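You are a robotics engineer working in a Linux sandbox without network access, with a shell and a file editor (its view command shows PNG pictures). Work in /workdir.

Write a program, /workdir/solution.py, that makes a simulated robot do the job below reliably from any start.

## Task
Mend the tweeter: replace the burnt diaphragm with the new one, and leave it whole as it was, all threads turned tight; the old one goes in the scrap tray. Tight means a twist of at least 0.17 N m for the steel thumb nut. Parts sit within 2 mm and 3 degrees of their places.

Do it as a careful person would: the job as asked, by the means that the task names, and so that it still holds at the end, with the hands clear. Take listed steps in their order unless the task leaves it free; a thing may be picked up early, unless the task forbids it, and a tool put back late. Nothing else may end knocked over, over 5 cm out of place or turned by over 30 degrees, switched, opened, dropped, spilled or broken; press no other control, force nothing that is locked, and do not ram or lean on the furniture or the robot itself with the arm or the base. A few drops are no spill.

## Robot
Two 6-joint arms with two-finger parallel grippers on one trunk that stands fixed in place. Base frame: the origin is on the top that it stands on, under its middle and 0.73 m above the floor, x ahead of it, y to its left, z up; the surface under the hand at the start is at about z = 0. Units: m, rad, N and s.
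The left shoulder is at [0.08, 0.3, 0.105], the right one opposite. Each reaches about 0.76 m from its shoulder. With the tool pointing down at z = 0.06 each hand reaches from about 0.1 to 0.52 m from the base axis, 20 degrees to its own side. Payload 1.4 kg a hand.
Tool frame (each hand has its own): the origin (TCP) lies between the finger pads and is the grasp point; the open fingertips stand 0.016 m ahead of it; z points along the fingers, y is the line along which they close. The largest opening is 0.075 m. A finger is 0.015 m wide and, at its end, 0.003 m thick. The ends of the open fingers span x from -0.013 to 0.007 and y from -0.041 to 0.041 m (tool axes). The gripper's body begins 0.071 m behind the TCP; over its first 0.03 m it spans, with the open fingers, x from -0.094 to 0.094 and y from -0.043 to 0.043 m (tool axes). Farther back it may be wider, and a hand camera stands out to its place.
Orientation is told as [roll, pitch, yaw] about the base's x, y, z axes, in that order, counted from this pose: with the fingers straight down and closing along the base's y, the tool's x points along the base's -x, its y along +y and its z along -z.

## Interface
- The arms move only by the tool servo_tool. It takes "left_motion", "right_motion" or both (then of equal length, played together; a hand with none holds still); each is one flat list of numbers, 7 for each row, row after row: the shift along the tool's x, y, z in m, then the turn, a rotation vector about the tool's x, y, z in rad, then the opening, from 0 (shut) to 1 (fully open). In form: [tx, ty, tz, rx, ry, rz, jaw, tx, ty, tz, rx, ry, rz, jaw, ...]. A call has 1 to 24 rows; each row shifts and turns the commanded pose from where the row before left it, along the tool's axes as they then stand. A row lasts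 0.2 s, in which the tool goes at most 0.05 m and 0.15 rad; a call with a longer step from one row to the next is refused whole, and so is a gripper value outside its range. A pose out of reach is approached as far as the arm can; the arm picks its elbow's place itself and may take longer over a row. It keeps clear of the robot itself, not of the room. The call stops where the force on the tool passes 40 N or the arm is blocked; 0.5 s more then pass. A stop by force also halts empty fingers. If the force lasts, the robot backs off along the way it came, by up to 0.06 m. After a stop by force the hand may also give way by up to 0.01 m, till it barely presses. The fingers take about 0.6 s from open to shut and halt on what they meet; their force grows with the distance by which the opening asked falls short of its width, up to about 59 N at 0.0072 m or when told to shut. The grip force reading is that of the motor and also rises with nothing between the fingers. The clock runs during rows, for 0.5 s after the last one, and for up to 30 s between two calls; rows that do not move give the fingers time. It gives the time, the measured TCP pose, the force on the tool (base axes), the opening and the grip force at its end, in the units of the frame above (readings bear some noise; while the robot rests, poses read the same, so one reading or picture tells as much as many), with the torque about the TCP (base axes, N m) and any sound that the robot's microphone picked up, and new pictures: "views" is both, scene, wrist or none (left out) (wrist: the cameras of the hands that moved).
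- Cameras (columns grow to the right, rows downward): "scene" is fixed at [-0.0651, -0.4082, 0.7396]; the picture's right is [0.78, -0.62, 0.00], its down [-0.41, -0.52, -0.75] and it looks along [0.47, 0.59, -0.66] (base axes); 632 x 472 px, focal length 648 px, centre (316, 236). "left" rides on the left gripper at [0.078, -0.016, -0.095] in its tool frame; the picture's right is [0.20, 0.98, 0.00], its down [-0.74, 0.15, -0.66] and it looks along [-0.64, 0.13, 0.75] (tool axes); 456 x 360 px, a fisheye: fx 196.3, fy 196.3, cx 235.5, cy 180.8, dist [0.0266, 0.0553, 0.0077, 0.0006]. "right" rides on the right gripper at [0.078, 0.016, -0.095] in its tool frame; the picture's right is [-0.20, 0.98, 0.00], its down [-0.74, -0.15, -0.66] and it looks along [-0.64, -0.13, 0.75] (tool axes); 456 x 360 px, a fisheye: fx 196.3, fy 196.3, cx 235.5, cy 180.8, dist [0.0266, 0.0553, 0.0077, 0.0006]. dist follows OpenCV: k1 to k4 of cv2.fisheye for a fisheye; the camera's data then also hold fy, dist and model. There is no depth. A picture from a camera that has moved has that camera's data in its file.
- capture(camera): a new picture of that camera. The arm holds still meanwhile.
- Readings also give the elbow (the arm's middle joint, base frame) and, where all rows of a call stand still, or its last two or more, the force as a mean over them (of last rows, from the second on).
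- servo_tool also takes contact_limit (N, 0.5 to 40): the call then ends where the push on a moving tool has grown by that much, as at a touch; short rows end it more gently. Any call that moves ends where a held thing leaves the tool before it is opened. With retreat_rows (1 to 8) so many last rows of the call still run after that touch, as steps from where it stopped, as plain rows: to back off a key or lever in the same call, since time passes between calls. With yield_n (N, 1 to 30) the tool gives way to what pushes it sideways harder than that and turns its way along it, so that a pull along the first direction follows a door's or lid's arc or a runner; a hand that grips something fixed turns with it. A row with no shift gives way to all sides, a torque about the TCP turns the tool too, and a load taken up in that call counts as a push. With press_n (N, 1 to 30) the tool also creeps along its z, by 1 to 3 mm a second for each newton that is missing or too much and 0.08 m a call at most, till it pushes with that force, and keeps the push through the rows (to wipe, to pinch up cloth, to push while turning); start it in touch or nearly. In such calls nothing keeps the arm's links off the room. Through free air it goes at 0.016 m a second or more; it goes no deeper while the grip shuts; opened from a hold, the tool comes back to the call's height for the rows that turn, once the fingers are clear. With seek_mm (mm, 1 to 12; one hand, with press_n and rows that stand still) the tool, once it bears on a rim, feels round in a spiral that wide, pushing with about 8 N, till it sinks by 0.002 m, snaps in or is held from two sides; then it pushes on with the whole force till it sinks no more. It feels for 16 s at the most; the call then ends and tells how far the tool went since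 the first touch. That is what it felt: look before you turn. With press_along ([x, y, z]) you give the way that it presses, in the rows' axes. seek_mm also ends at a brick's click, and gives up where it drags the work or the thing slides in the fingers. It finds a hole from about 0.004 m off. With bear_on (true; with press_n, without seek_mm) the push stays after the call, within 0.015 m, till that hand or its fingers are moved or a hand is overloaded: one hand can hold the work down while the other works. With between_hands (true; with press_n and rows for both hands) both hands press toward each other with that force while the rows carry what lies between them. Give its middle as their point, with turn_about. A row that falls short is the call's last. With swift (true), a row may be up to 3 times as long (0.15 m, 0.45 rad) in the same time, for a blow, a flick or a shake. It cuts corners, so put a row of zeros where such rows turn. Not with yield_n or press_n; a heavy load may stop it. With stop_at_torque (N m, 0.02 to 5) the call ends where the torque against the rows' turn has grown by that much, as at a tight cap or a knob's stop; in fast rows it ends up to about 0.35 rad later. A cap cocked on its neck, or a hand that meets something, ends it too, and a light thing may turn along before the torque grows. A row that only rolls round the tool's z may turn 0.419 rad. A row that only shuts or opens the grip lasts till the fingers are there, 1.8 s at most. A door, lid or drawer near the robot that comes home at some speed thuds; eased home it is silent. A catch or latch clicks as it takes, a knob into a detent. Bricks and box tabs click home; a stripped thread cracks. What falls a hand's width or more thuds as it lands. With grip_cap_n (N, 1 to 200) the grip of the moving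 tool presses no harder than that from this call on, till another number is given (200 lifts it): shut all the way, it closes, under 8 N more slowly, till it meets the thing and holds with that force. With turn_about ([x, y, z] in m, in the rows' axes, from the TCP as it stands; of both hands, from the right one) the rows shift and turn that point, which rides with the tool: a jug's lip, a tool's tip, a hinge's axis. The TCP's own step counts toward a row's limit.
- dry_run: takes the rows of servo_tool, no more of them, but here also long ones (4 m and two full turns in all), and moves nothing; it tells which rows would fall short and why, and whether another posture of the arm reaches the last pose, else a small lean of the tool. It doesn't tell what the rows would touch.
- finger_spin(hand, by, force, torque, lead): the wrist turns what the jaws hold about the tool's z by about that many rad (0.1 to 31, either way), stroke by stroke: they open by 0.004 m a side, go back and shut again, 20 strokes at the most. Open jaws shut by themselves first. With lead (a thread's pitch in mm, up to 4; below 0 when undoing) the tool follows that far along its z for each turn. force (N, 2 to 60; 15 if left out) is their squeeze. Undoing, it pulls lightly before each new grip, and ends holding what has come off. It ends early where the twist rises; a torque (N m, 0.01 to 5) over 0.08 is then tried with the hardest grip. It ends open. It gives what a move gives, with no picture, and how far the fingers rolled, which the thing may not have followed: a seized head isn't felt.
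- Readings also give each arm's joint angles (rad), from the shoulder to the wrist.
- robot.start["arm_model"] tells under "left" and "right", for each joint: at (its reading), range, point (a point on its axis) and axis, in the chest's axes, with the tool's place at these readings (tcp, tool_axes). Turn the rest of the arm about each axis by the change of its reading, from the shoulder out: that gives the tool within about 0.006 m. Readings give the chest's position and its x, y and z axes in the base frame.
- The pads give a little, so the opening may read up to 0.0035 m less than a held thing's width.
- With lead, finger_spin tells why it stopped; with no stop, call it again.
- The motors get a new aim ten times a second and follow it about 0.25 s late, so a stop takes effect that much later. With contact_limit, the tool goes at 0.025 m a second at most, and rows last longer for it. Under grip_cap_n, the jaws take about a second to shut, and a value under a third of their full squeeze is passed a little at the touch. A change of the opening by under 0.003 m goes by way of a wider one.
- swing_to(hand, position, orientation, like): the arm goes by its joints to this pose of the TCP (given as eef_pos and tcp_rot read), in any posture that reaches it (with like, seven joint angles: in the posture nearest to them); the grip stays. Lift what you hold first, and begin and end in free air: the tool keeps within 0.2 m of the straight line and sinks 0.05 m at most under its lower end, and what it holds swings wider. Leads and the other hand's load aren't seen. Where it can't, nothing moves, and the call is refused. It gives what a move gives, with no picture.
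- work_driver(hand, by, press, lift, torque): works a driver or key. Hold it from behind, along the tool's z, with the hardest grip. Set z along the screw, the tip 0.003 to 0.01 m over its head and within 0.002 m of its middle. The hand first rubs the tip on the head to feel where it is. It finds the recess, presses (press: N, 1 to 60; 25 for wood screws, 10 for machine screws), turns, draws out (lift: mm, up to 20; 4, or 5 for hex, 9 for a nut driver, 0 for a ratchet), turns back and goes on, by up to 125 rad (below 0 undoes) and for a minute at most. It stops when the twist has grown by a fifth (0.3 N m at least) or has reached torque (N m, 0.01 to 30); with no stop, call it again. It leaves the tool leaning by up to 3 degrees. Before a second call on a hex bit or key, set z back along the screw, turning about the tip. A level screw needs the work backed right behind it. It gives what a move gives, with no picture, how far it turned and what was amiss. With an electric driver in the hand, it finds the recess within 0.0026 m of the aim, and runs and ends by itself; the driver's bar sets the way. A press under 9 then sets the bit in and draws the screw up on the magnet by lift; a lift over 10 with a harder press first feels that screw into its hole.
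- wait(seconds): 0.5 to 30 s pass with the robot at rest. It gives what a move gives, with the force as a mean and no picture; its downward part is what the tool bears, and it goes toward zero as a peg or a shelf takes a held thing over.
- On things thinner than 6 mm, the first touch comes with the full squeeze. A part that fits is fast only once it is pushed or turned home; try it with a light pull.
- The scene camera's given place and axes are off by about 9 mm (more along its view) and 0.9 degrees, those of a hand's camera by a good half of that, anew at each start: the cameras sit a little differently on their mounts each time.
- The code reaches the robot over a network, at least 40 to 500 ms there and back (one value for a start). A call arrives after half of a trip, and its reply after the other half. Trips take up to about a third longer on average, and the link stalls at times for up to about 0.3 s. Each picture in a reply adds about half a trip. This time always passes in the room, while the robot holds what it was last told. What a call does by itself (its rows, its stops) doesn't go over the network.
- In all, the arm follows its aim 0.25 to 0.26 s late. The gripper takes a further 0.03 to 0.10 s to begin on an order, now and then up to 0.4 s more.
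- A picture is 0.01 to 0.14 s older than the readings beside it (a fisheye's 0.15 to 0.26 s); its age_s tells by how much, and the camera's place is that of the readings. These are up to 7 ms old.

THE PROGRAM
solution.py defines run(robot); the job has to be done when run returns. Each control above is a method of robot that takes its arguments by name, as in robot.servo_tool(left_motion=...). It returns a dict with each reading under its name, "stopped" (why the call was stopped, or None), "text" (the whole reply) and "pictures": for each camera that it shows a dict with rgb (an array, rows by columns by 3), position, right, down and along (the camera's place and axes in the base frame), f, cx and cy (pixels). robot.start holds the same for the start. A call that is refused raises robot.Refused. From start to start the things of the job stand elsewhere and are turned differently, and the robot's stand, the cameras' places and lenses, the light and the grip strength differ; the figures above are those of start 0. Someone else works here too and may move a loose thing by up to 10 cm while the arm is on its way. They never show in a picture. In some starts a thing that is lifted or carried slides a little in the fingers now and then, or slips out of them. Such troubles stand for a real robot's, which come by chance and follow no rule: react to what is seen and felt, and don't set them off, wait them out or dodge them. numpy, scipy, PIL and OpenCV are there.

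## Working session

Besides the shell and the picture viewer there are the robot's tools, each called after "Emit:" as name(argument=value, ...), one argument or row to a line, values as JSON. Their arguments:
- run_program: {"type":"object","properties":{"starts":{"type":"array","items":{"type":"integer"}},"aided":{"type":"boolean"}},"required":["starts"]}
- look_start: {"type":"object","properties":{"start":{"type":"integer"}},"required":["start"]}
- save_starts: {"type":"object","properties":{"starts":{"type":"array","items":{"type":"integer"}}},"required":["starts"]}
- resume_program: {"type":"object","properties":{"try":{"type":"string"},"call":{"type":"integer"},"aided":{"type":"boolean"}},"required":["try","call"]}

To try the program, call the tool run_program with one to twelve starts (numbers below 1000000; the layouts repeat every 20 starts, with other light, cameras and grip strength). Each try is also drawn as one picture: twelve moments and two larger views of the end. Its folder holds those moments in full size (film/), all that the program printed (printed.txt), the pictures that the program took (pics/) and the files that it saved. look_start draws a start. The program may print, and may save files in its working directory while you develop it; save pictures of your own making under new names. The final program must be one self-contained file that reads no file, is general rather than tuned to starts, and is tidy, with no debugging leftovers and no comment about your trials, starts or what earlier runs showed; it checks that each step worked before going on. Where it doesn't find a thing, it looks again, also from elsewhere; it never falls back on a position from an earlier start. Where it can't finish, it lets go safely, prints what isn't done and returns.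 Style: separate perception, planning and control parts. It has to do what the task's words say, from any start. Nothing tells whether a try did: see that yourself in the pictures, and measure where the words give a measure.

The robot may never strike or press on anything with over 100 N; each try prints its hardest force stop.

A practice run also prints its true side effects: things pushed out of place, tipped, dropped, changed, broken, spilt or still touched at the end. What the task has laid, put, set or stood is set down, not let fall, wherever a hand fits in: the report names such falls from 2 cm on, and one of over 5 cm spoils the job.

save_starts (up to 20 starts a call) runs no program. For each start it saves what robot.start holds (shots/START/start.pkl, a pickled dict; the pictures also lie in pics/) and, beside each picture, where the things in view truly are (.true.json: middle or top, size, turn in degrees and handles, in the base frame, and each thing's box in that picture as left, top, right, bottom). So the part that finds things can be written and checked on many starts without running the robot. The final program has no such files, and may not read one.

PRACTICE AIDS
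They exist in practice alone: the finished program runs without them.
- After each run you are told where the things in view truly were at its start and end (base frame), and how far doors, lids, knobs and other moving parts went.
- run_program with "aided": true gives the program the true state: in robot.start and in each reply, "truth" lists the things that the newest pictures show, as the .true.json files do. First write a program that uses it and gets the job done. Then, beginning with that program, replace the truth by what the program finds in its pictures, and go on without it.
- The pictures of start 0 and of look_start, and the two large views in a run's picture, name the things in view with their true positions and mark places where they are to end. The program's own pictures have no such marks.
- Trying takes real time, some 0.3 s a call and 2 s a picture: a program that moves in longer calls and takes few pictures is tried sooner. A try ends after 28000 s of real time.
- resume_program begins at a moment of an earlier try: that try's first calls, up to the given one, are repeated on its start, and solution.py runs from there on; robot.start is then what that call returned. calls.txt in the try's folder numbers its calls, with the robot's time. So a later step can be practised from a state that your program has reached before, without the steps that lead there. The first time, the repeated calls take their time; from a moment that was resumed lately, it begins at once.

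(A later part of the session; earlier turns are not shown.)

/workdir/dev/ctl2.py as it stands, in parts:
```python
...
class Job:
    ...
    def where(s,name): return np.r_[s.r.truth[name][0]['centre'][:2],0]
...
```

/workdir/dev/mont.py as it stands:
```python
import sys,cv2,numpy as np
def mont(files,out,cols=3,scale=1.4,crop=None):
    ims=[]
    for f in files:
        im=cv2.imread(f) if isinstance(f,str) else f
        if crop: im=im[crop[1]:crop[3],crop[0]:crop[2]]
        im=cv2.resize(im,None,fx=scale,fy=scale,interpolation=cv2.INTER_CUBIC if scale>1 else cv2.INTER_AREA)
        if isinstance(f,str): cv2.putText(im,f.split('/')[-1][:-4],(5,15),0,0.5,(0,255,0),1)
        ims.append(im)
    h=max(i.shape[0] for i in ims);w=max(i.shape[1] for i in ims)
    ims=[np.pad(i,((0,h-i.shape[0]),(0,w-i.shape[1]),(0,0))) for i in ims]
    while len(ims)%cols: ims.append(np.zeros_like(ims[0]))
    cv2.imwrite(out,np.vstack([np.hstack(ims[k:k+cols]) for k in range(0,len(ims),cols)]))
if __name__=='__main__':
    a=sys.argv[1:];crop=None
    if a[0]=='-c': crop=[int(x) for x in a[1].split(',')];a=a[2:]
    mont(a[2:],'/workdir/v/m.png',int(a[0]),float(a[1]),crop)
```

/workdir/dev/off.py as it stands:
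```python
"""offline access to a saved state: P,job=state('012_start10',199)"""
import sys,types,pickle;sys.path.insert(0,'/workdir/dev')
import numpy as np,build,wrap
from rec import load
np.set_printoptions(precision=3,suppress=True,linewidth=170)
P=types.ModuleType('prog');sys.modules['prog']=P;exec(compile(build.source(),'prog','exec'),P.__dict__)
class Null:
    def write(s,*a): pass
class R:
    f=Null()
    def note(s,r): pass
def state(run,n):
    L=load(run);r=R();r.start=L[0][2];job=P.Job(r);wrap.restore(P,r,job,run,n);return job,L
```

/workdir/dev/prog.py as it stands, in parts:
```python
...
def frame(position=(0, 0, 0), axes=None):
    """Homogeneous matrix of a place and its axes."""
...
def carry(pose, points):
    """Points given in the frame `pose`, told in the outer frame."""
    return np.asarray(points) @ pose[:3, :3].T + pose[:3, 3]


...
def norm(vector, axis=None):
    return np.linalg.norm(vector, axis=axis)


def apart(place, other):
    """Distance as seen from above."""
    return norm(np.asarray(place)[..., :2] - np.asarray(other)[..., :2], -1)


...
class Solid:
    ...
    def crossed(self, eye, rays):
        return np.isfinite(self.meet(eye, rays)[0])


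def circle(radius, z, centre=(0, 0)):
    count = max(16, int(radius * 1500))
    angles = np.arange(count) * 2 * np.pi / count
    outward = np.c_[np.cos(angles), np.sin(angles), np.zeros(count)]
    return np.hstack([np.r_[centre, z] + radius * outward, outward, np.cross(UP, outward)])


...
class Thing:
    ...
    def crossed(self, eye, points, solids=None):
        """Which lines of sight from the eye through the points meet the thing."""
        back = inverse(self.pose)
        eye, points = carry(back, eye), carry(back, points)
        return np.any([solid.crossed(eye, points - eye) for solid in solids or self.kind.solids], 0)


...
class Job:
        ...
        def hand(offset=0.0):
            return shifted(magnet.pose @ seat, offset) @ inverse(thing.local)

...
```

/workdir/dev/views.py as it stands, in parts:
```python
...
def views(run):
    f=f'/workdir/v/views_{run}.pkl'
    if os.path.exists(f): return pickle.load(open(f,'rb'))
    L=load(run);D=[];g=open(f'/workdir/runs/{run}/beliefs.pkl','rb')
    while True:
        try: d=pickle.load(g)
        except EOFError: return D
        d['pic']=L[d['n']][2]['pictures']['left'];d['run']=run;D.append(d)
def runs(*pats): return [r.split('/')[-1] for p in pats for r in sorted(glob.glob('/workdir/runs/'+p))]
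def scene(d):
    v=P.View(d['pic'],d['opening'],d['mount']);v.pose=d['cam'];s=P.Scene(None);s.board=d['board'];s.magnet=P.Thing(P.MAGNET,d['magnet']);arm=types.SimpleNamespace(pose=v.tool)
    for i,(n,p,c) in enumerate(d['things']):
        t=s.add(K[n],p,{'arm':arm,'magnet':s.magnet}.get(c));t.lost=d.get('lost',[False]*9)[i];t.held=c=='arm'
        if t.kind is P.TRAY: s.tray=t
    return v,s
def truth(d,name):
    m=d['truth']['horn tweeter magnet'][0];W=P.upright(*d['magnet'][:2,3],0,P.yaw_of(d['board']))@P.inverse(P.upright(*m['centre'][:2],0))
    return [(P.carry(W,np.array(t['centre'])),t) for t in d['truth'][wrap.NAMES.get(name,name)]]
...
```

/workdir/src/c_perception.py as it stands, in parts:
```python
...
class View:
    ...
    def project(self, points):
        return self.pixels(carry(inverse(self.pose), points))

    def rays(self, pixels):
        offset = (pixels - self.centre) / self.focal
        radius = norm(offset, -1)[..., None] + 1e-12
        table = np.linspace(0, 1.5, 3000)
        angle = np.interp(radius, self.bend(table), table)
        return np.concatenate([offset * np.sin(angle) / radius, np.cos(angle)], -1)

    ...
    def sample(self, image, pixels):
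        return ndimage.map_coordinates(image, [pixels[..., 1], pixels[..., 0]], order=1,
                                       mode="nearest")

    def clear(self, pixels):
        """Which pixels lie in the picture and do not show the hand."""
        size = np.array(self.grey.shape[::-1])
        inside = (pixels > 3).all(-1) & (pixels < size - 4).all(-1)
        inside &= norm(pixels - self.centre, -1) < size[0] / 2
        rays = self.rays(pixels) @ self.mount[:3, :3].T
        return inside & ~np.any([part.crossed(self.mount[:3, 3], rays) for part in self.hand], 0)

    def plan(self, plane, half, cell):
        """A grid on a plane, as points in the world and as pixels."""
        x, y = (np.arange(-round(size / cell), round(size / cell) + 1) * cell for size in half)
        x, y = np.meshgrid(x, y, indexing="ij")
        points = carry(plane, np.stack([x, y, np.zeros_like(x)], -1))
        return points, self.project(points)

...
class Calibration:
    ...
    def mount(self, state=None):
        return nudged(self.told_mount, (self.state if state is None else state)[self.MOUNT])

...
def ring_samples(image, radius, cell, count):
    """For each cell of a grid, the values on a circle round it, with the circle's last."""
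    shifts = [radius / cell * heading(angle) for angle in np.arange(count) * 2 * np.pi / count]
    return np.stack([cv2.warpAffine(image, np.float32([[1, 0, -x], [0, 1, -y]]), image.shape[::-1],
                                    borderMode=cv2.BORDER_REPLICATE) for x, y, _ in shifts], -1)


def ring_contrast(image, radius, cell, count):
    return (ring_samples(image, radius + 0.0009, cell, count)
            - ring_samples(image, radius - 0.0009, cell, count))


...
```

View /workdir/v/m.png

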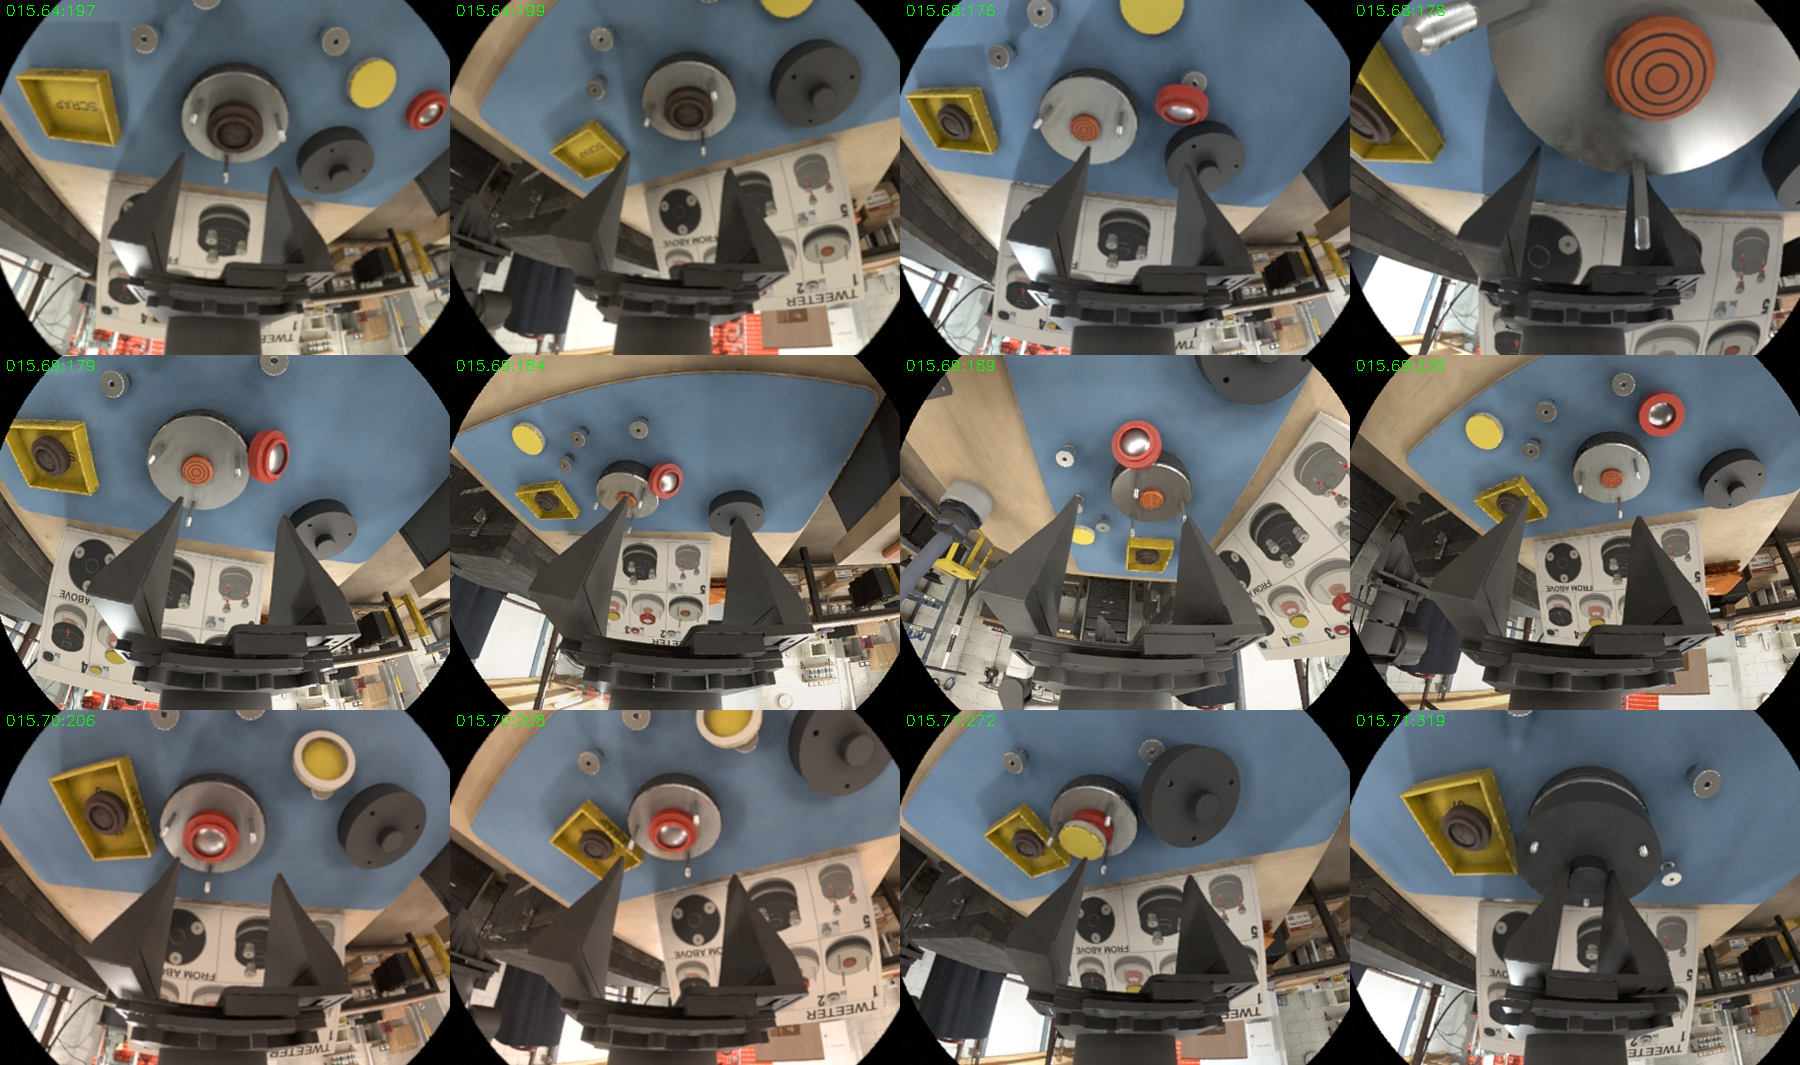

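```bash
cd /workdir && cat > dev/t_bore.py <<'E'
from views import *
import cv2
from collections import defaultdict
out=defaultdict(list)
def feats(v,top):
    cell=0.0004
    pts,px=v.plan(P.frame(top),(0.018,0.018),cell)
    if v.clear(px).mean()<0.9: return None
    sh=np.log(v.sample(v.grey,px)+8).astype(np.float32)
    core=cv2.GaussianBlur(sh,(0,0),0.0009/cell)
    around=np.sort(P.ring_samples(core,0.0052,cell,12),-1)
    bore=np.clip(around[...,1]-core,0,0.35)+0.3*np.clip(P.ring_contrast(sh,0.0025,cell,12),-0.1,0.5).mean(-1)
    rim=np.minimum(np.abs(P.ring_contrast(sh,0.0123,cell,24)),0.3).mean(-1)
    inner=np.minimum(np.abs(P.ring_contrast(sh,0.0085,cell,24)),0.3).mean(-1)
    m=P.norm(pts-top,-1)<0.004
    i=np.unravel_index(np.where(m,bore+1.5*np.maximum(rim,inner),-9).argmax(),m.shape)
    return bore[i],rim[i],inner[i]
for run in runs('015_start6[0-3]','014_start4[25]','013_start24','014_start5[13]'):
    for d in views(run):
        v,s=scene(d)
        for c,t in truth(d,'thumb nut'):
            if any(x.held and P.norm(x.middle-c)<0.03 for x in s.things): continue
            dist=P.norm(c-v.eye)
            if dist>0.26 or t['centre'][2]>0.1: continue
            cls='up' if t['tilt']<8 else 'inv' if t['tilt']>170 else 'lie'
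            if cls=='up' and d['n']%3: continue
            if any(o.crossed(v.eye,(c+P.UP*0.012)[None]).any() and P.norm(o.middle-v.eye)<dist for o in [s.magnet]+[x for x in s.things if x.kind is P.COVER and not x.lost] if c[2]<0.05): continue
            f=feats(v,c+P.UP*0.0124)
            if f: out[cls].append((*f,dist,np.degrees(np.arccos((v.eye-c)[2]/dist)),int(run[-2:]),d['n']))
for k,a in out.items():
    a=np.array(a);print(k,len(a))
    for nm,x in (('bore',a[:,0]),('rim',a[:,1]),('inner',a[:,2]),('rim-inner',a[:,1]-a[:,2])): print('  ',nm,np.percentile(x,[0,2,10,50,90,98,100]))
    if k!='up': print(a[np.argsort(a[:,3])][:22])
E
python3 dev/t_bore.py 2>&1 | tail -70; grep -E '^(==|@|!!|CRASH|END|#[0-9]+ (search|STOP|taken|off))' runs/015_start60/sum.txt | cut -c1-150 | sed -n 4,40p
```

```text
up 228
   bore [-0.005  0.174  0.451  0.5    0.5    0.5    0.5  ]
   rim [0.077 0.142 0.183 0.293 0.3   0.3   0.3  ]
   inner [0.002 0.01  0.013 0.021 0.038 0.069 0.1  ]
   rim-inner [0.03  0.089 0.148 0.265 0.286 0.289 0.298]
lie 25
   bore [-0.001  0.004  0.017  0.14   0.446  0.474  0.492]
   rim [0.076 0.08  0.089 0.121 0.208 0.229 0.231]
   inner [0.077 0.083 0.093 0.122 0.202 0.234 0.24 ]
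   rim-inner [-0.12  -0.112 -0.074  0.016  0.07   0.106  0.123]
[[  0.04    0.088   0.117   0.106  73.901  60.    186.   ]
 [  0.214   0.076   0.097   0.151  41.203  62.     59.   ]
 [  0.492   0.181   0.142   0.152  31.675  60.    157.   ]
 [  0.174   0.134   0.116   0.159  36.019  62.     74.   ]
 [  0.439   0.102   0.144   0.161  31.809  60.     73.   ]
 [  0.01    0.231   0.109   0.161  50.613  63.    158.   ]
 [  0.03    0.227   0.162   0.161  50.631  63.    160.   ]
 [  0.176   0.144   0.128   0.162  38.56   63.     52.   ]
 [  0.008   0.217   0.129   0.162  50.608  63.    147.   ]
 [  0.132   0.12    0.091   0.163  35.535  62.     79.   ]
 [  0.448   0.094   0.122   0.163  34.094  60.     48.   ]
 [  0.053   0.163   0.089   0.164   8.038  62.     87.   ]
 [  0.416   0.091   0.099   0.165  37.597  62.     57.   ]
 [  0.201   0.142   0.122   0.17   36.98   63.     50.   ]
 [  0.455   0.121   0.105   0.173  41.443  60.    157.   ]
 [  0.047   0.097   0.201   0.173   6.732  63.     68.   ]
 [  0.14    0.119   0.077   0.177   7.279  62.     85.   ]
 [  0.04    0.083   0.203   0.184   6.273  63.     66.   ]
 [  0.442   0.096   0.13    0.209  40.688  60.     98.   ]
 [  0.106   0.115   0.129   0.21   42.821  60.     50.   ]
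 [  0.175   0.128   0.112   0.226  30.633  62.     72.   ]
 [ -0.001   0.145   0.24    0.231  32.11   63.    145.   ]]
inv 7
   bore [0.5 0.5 0.5 0.5 0.5 0.5 0.5]
   rim [0.045 0.046 0.051 0.071 0.081 0.085 0.086]
   inner [0.199 0.204 0.222 0.261 0.282 0.282 0.282]
   rim-inner [-0.226 -0.224 -0.217 -0.206 -0.139 -0.125 -0.121]
[[  0.5     0.056   0.261   0.153  39.439  61.     52.   ]
 [  0.5     0.071   0.28    0.164  37.407  61.     50.   ]
 [  0.5     0.078   0.199   0.225  30.293  61.     89.   ]
 [  0.5     0.076   0.282   0.233  31.417  61.     63.   ]
 [  0.5     0.045   0.256   0.25   44.548  61.    119.   ]
 [  0.5     0.086   0.237   0.255  25.791  61.    126.   ]
 [  0.5     0.056   0.281   0.258  41.193  61.    122.   ]]
== #21 t38 take_out thumb nut at 430 53 76
#44 off g34.4 e[0.5 -0.3 -0.8] z97
@46 DROP thumb nut from d28 z116 to 31 -36 z89 tilt 90
!! #46 RECOVER it slipped from the fingers e[-3.6 29.6 39.4] z73 TILT90 yaw-44
#48 search thumb nut False 415 46 23 axis 0.00 0.00 1.00 e[-3.3 29.6 -65.6] z73 TILT90 yaw-44
#50 search thumb nut True 460 -21 23 axis 0.00 0.00 1.00 e[40.8 -37.8 -65.6] z73 TILT90 yaw-44
== #50 t136 take_out thumb nut at 460 -21 11
== #50 t136 take_out thumb nut at 365 89 76
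#69 off g29.0 e[-0.1 1.0 -0.6] z96
@71 DROP thumb nut from d40 z116 to -22 37 z94 tilt 0
!! #71 RECOVER it slipped from the fingers e[-3.1 -5.1 34.6] z81 yaw-55
#73 search thumb nut True 365 89 93 axis 0.00 0.00 1.00 e[0.6 0.3 -0.8] z81 yaw-55
== #73 t217 take_out thumb nut at 365 89 81
#82 STOP stopped in row 17 (left hand): the held thing left the tool; the commanded pose is now the measured one
!! #82 RECOVER the fingers did not meet it e[0.6 0.3 -0.8] z81 yaw-61
#85 search thumb nut True 365 89 93 axis 0.00 0.00 1.00 e[0.6 0.3 -0.8] z81 yaw-61
== #85 t239 take_out thumb nut at 365 89 81
#95 STOP stopped in row 19 (left hand): the held thing left the tool; the commanded pose is now the measured one
!! #95 RECOVER the fingers did not meet it e[0.6 0.3 -0.8] z81 yaw-54
#98 search thumb nut True 365 89 93 axis 0.00 0.00 1.00 e[0.6 0.3 -0.8] z81 yaw-54
== #98 t259 take_out thumb nut at 365 89 81
#107 STOP stopped in row 18 (left hand): the held thing left the tool; the commanded pose is now the measured one
!! #107 RECOVER the fingers did not meet it e[0.6 0.3 -0.8] z81 yaw-54
#110 search thumb nut True 365 89 93 axis 0.00 0.00 1.00 e[0.6 0.3 -0.8] z81 yaw-54
== #110 t282 take_out thumb nut at 365 89 81
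#123 off g32.1 e[0.8 0.4 -0.7] z96
== #130 t318 take_out thumb nut at 366 15 76
#153 off g38.3 e[-1.0 1.3 -1.5] z96
@155 DROP thumb nut from d7 z109 to 30 -35 z89 tilt 90
!! #155 RECOVER it slipped from the fingers e[30.5 9.0 32.2] z71 TILT90
#157 search thumb nut True 436 473 12 axis 0.90 0.43 0.00 e[90.1 428.5 -76.7] z71 TILT90
== #157 t411 take_out thumb nut at 424 468 12
!! #159 RECOVER the thumb nut is not where it was e[90.1 428.7 -76.7] z71 TILT90
#162 search thumb nut False 436 473 12 axis 0.90 0.43 0.00 e[90.1 428.8 -76.7] z71 TILT90
#164 search thumb nut True 421 466 12 axis -0.78 0.63 0.00 e[75.7 421.9 -76.7] z71 TILT90
== #164 t434 take_out thumb nut at 431 458 12
#165 STOP stopped in row 10 (left hand): the force on the tool passed its limit at 40 N (the readings are from after the stop); the commanded pose is 
```

```bash
cd /workdir && cat > dev/t_burnt.py <<'E'
from views import *
import cv2
from mont import mont
ims=[]
for run in runs('013*','014*','015_start6[4-7]'):
    best=None
    for d in views(run):
        v,s=scene(d)
        if len(s.things)<8: continue
        cover,cap,burnt=s.things[:3]
        if cover.carrier is None and cap.carrier is None and burnt.carrier is s.magnet and P.apart(v.eye,s.magnet.foot)<0.15: best=d;break
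    if best is None: continue
    v,s=scene(best);m=s.magnet.pose
    def ring(r,z):
        pts=P.carry(m,P.circle(r,z)[:,:3]);px=v.project(pts);ok=v.clear(px)
        if r>0.03: ok&=~s.things[2].crossed(v.eye,pts)
        return np.stack([v.sample(v.rgb[...,i],px[ok]) for i in range(3)],-1)
    b=ring(0.0245,0.048);p=ring(0.036,0.036);bo=np.median(v.rgb[v.board>0.8],0)
    g=lambda a:a.mean(-1)/bo.mean();h=lambda a:(a[...,0]-a[...,1])/(a[...,0]+a[...,1]+10);hb=lambda a:(a[...,0]-a[...,2])/(a[...,0]+a[...,2]+10)
    print(run[-2:],best['n'],'grey b',np.percentile(g(b),[10,90]).round(2),'p',np.percentile(g(p),[10,90]).round(2),'r-g b',np.percentile(h(b),[10,90]).round(2),'p',np.percentile(h(p),[10,90]).round(2),'r-b b',np.median(hb(b)).round(2),'p',np.median(hb(p)).round(2))
    c=v.project(s.magnet.middle+P.UP*0.01).astype(int);c=np.clip(c,90,(366,270));im=v.rgb[c[1]-90:c[1]+90,c[0]-90:c[0]+90,::-1].astype(np.uint8).copy();cv2.putText(im,run[-2:],(3,14),0,0.5,(0,255,0),1);ims.append(im)
mont(ims,'/workdir/v/m.png',9,1.0)
E
python3 dev/t_burnt.py
```

```text
41 143 grey b [0.33 0.45] p [0.42 0.79] r-g b [0.09 0.12] p [0.03 0.07] r-b b 0.16 p 0.15
43 158 grey b [0.37 0.56] p [0.56 1.38] r-g b [0.09 0.12] p [0.01 0.02] r-b b 0.16 p 0.05
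45 148 grey b [0.37 0.53] p [0.51 1.44] r-g b [0.13 0.16] p [0.05 0.07] r-b b 0.23 p 0.11
46 155 grey b [0.44 0.5 ] p [0.52 0.89] r-g b [0.12 0.15] p [0.05 0.08] r-b b 0.22 p 0.17
47 151 grey b [0.31 0.52] p [0.5  0.96] r-g b [0.1  0.14] p [0.01 0.04] r-b b 0.22 p 0.11
49 148 grey b [0.31 0.51] p [0.46 1.21] r-g b [0.08 0.12] p [0.   0.02] r-b b 0.15 p 0.04
51 144 grey b [0.33 0.52] p [0.54 1.54] r-g b [0.05 0.09] p [-0.03 -0.01] r-b b 0.1 p -0.01
53 150 grey b [0.33 0.59] p [0.69 1.79] r-g b [0.1  0.14] p [0.02 0.05] r-b b 0.2 p 0.09
55 161 grey b [0.24 0.51] p [0.52 1.61] r-g b [0.12 0.17] p [0.02 0.05] r-b b 0.24 p 0.1
57 141 grey b [0.32 0.54] p [0.53 1.63] r-g b [0.07 0.11] p [-0.01  0.01] r-b b 0.15 p 0.04
59 148 grey b [0.36 0.55] p [0.52 1.56] r-g b [0.12 0.15] p [0.04 0.05] r-b b 0.23 p 0.1
64 161 grey b [1.02 1.47] p [0.82 1.39] r-g b [0.05 0.08] p [0.02 0.07] r-b b 0.51 p 0.1
65 157 grey b [1.19 1.57] p [0.57 1.51] r-g b [0.06 0.08] p [0.02 0.08] r-b b 0.53 p 0.1
66 140 grey b [0.44 1.44] p [0.74 1.46] r-g b [0.08 0.14] p [0.03 0.09] r-b b 0.28 p 0.1
67 143 grey b [0.31 0.57] p [0.6  1.66] r-g b [0.06 0.09] p [-0.02 -0.  ] r-b b 0.12 p 0.01
```

View /workdir/v/m.png

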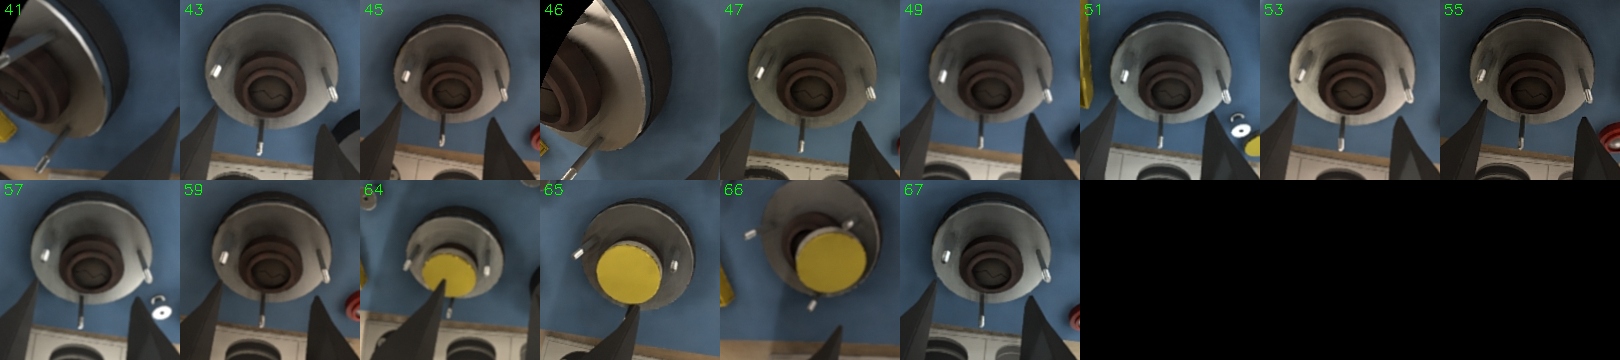

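```bash
cd /workdir && mkdir -p bak/src_0500 && cp src/*.py bak/src_0500/ && cat > dev/t_brown.py <<'E'
from views import *
for run in runs('014*','015_start6[4-9]'):
    best=None
    for d in views(run):
        v,s=scene(d)
        if len(s.things)<8: continue
        cover,cap,burnt=s.things[:3]
        if cover.carrier is None and cap.carrier is None and burnt.carrier is s.magnet and P.apart(v.eye,s.magnet.foot)<0.15 and P.apart(cap.foot,s.magnet.foot)>0.08 and not cap.lost: best=d;break
    if best is None: continue
    v,s=scene(best);m=s.magnet.pose
    red=(v.rgb[...,0]-v.rgb[...,1])/(v.rgb[...,0]+v.rgb[...,1]+10)
    def ring(r,z):
        pts=P.carry(m,P.circle(r,z)[:,:3]);px=v.project(pts);ok=v.clear(px)
        if r>0.03: ok&=~s.things[2].crossed(v.eye,pts)
        return np.median(v.sample(red,px[ok]))
    bo=np.median(red[v.board>0.8]);b,p=ring(0.0245,0.048),ring(0.036,0.036)
    H,W=v.grey.shape;px=np.stack(np.meshgrid(np.arange(0,W,4),np.arange(0,H,4)),-1).astype(float);rays=v.rays(px)@v.mount[:3,:3].T
    fing=np.any([x.crossed(v.mount[:3,3],rays) for x in v.hand[:2]],0);fi=np.median(v.sample(red,px[fing]))
    print(run[-2:],'board %.3f finger %.3f | burnt-board %.3f plate-board %.3f | burnt-finger %.3f plate-finger %.3f'%(bo,fi,b-bo,p-bo,b-fi,p-fi),'dome-finger %.3f'%(ring(0.008,0.052)-fi))
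E
python3 dev/t_brown.py
```

```text
41 board -0.119 finger 0.017 | burnt-board 0.222 plate-board 0.176 | burnt-finger 0.085 plate-finger 0.040 dome-finger 0.058
43 board -0.114 finger 0.020 | burnt-board 0.217 plate-board 0.130 | burnt-finger 0.083 plate-finger -0.004 dome-finger 0.047
45 board -0.075 finger 0.062 | burnt-board 0.223 plate-board 0.132 | burnt-finger 0.086 plate-finger -0.005 dome-finger 0.045
46 board -0.084 finger 0.053 | burnt-board 0.212 plate-board 0.151 | burnt-finger 0.075 plate-finger 0.014 dome-finger nan
47 board -0.104 finger 0.034 | burnt-board 0.223 plate-board 0.130 | burnt-finger 0.086 plate-finger -0.008 dome-finger 0.048
49 board -0.119 finger 0.013 | burnt-board 0.220 plate-board 0.131 | burnt-finger 0.088 plate-finger -0.000 dome-finger 0.059
51 board -0.151 finger -0.012 | burnt-board 0.216 plate-board 0.130 | burnt-finger 0.077 plate-finger -0.008 dome-finger 0.039
53 board -0.097 finger 0.044 | burnt-board 0.218 plate-board 0.132 | burnt-finger 0.077 plate-finger -0.009 dome-finger 0.046
55 board -0.095 finger 0.046 | burnt-board 0.238 plate-board 0.133 | burnt-finger 0.097 plate-finger -0.008 dome-finger 0.059
57 board -0.126 finger 0.011 | burnt-board 0.214 plate-board 0.129 | burnt-finger 0.078 plate-finger -0.007 dome-finger 0.043
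59 board -0.089 finger 0.049 | burnt-board 0.225 plate-board 0.131 | burnt-finger 0.087 plate-finger -0.007 dome-finger 0.049
64 board -0.107 finger 0.032 | burnt-board 0.215 plate-board 0.130 | burnt-finger 0.075 plate-finger -0.010 dome-finger 0.045
65 board -0.109 finger 0.025 | burnt-board 0.219 plate-board 0.129 | burnt-finger 0.086 plate-finger -0.004 dome-finger 0.051
66 board -0.099 finger 0.042 | burnt-board 0.219 plate-board 0.160 | burnt-finger 0.078 plate-finger 0.018 dome-finger 0.049
67 board -0.141 finger -0.009 | burnt-board 0.212 plate-board 0.131 | burnt-finger 0.080 plate-finger -0.001 dome-finger 0.046
68 board -0.132 finger 0.000 | burnt-board 0.216 plate-board 0.129 | burnt-finger 0.084 plate-finger -0.003 dome-finger 0.048
69 board -0.114 finger 0.022 | burnt-board 0.220 plate-board 0.130 | burnt-finger 0.084 plate-finger -0.006 dome-finger 0.046
numpy/_core/fromnumeric.py:3860: RuntimeWarning: Mean of empty slice.
  return _methods._mean(a, axis=axis, dtype=dtype,
numpy/_core/_methods.py:144: RuntimeWarning: invalid value encountered in divide
  ret = ret.dtype.type(ret / rcount)
```

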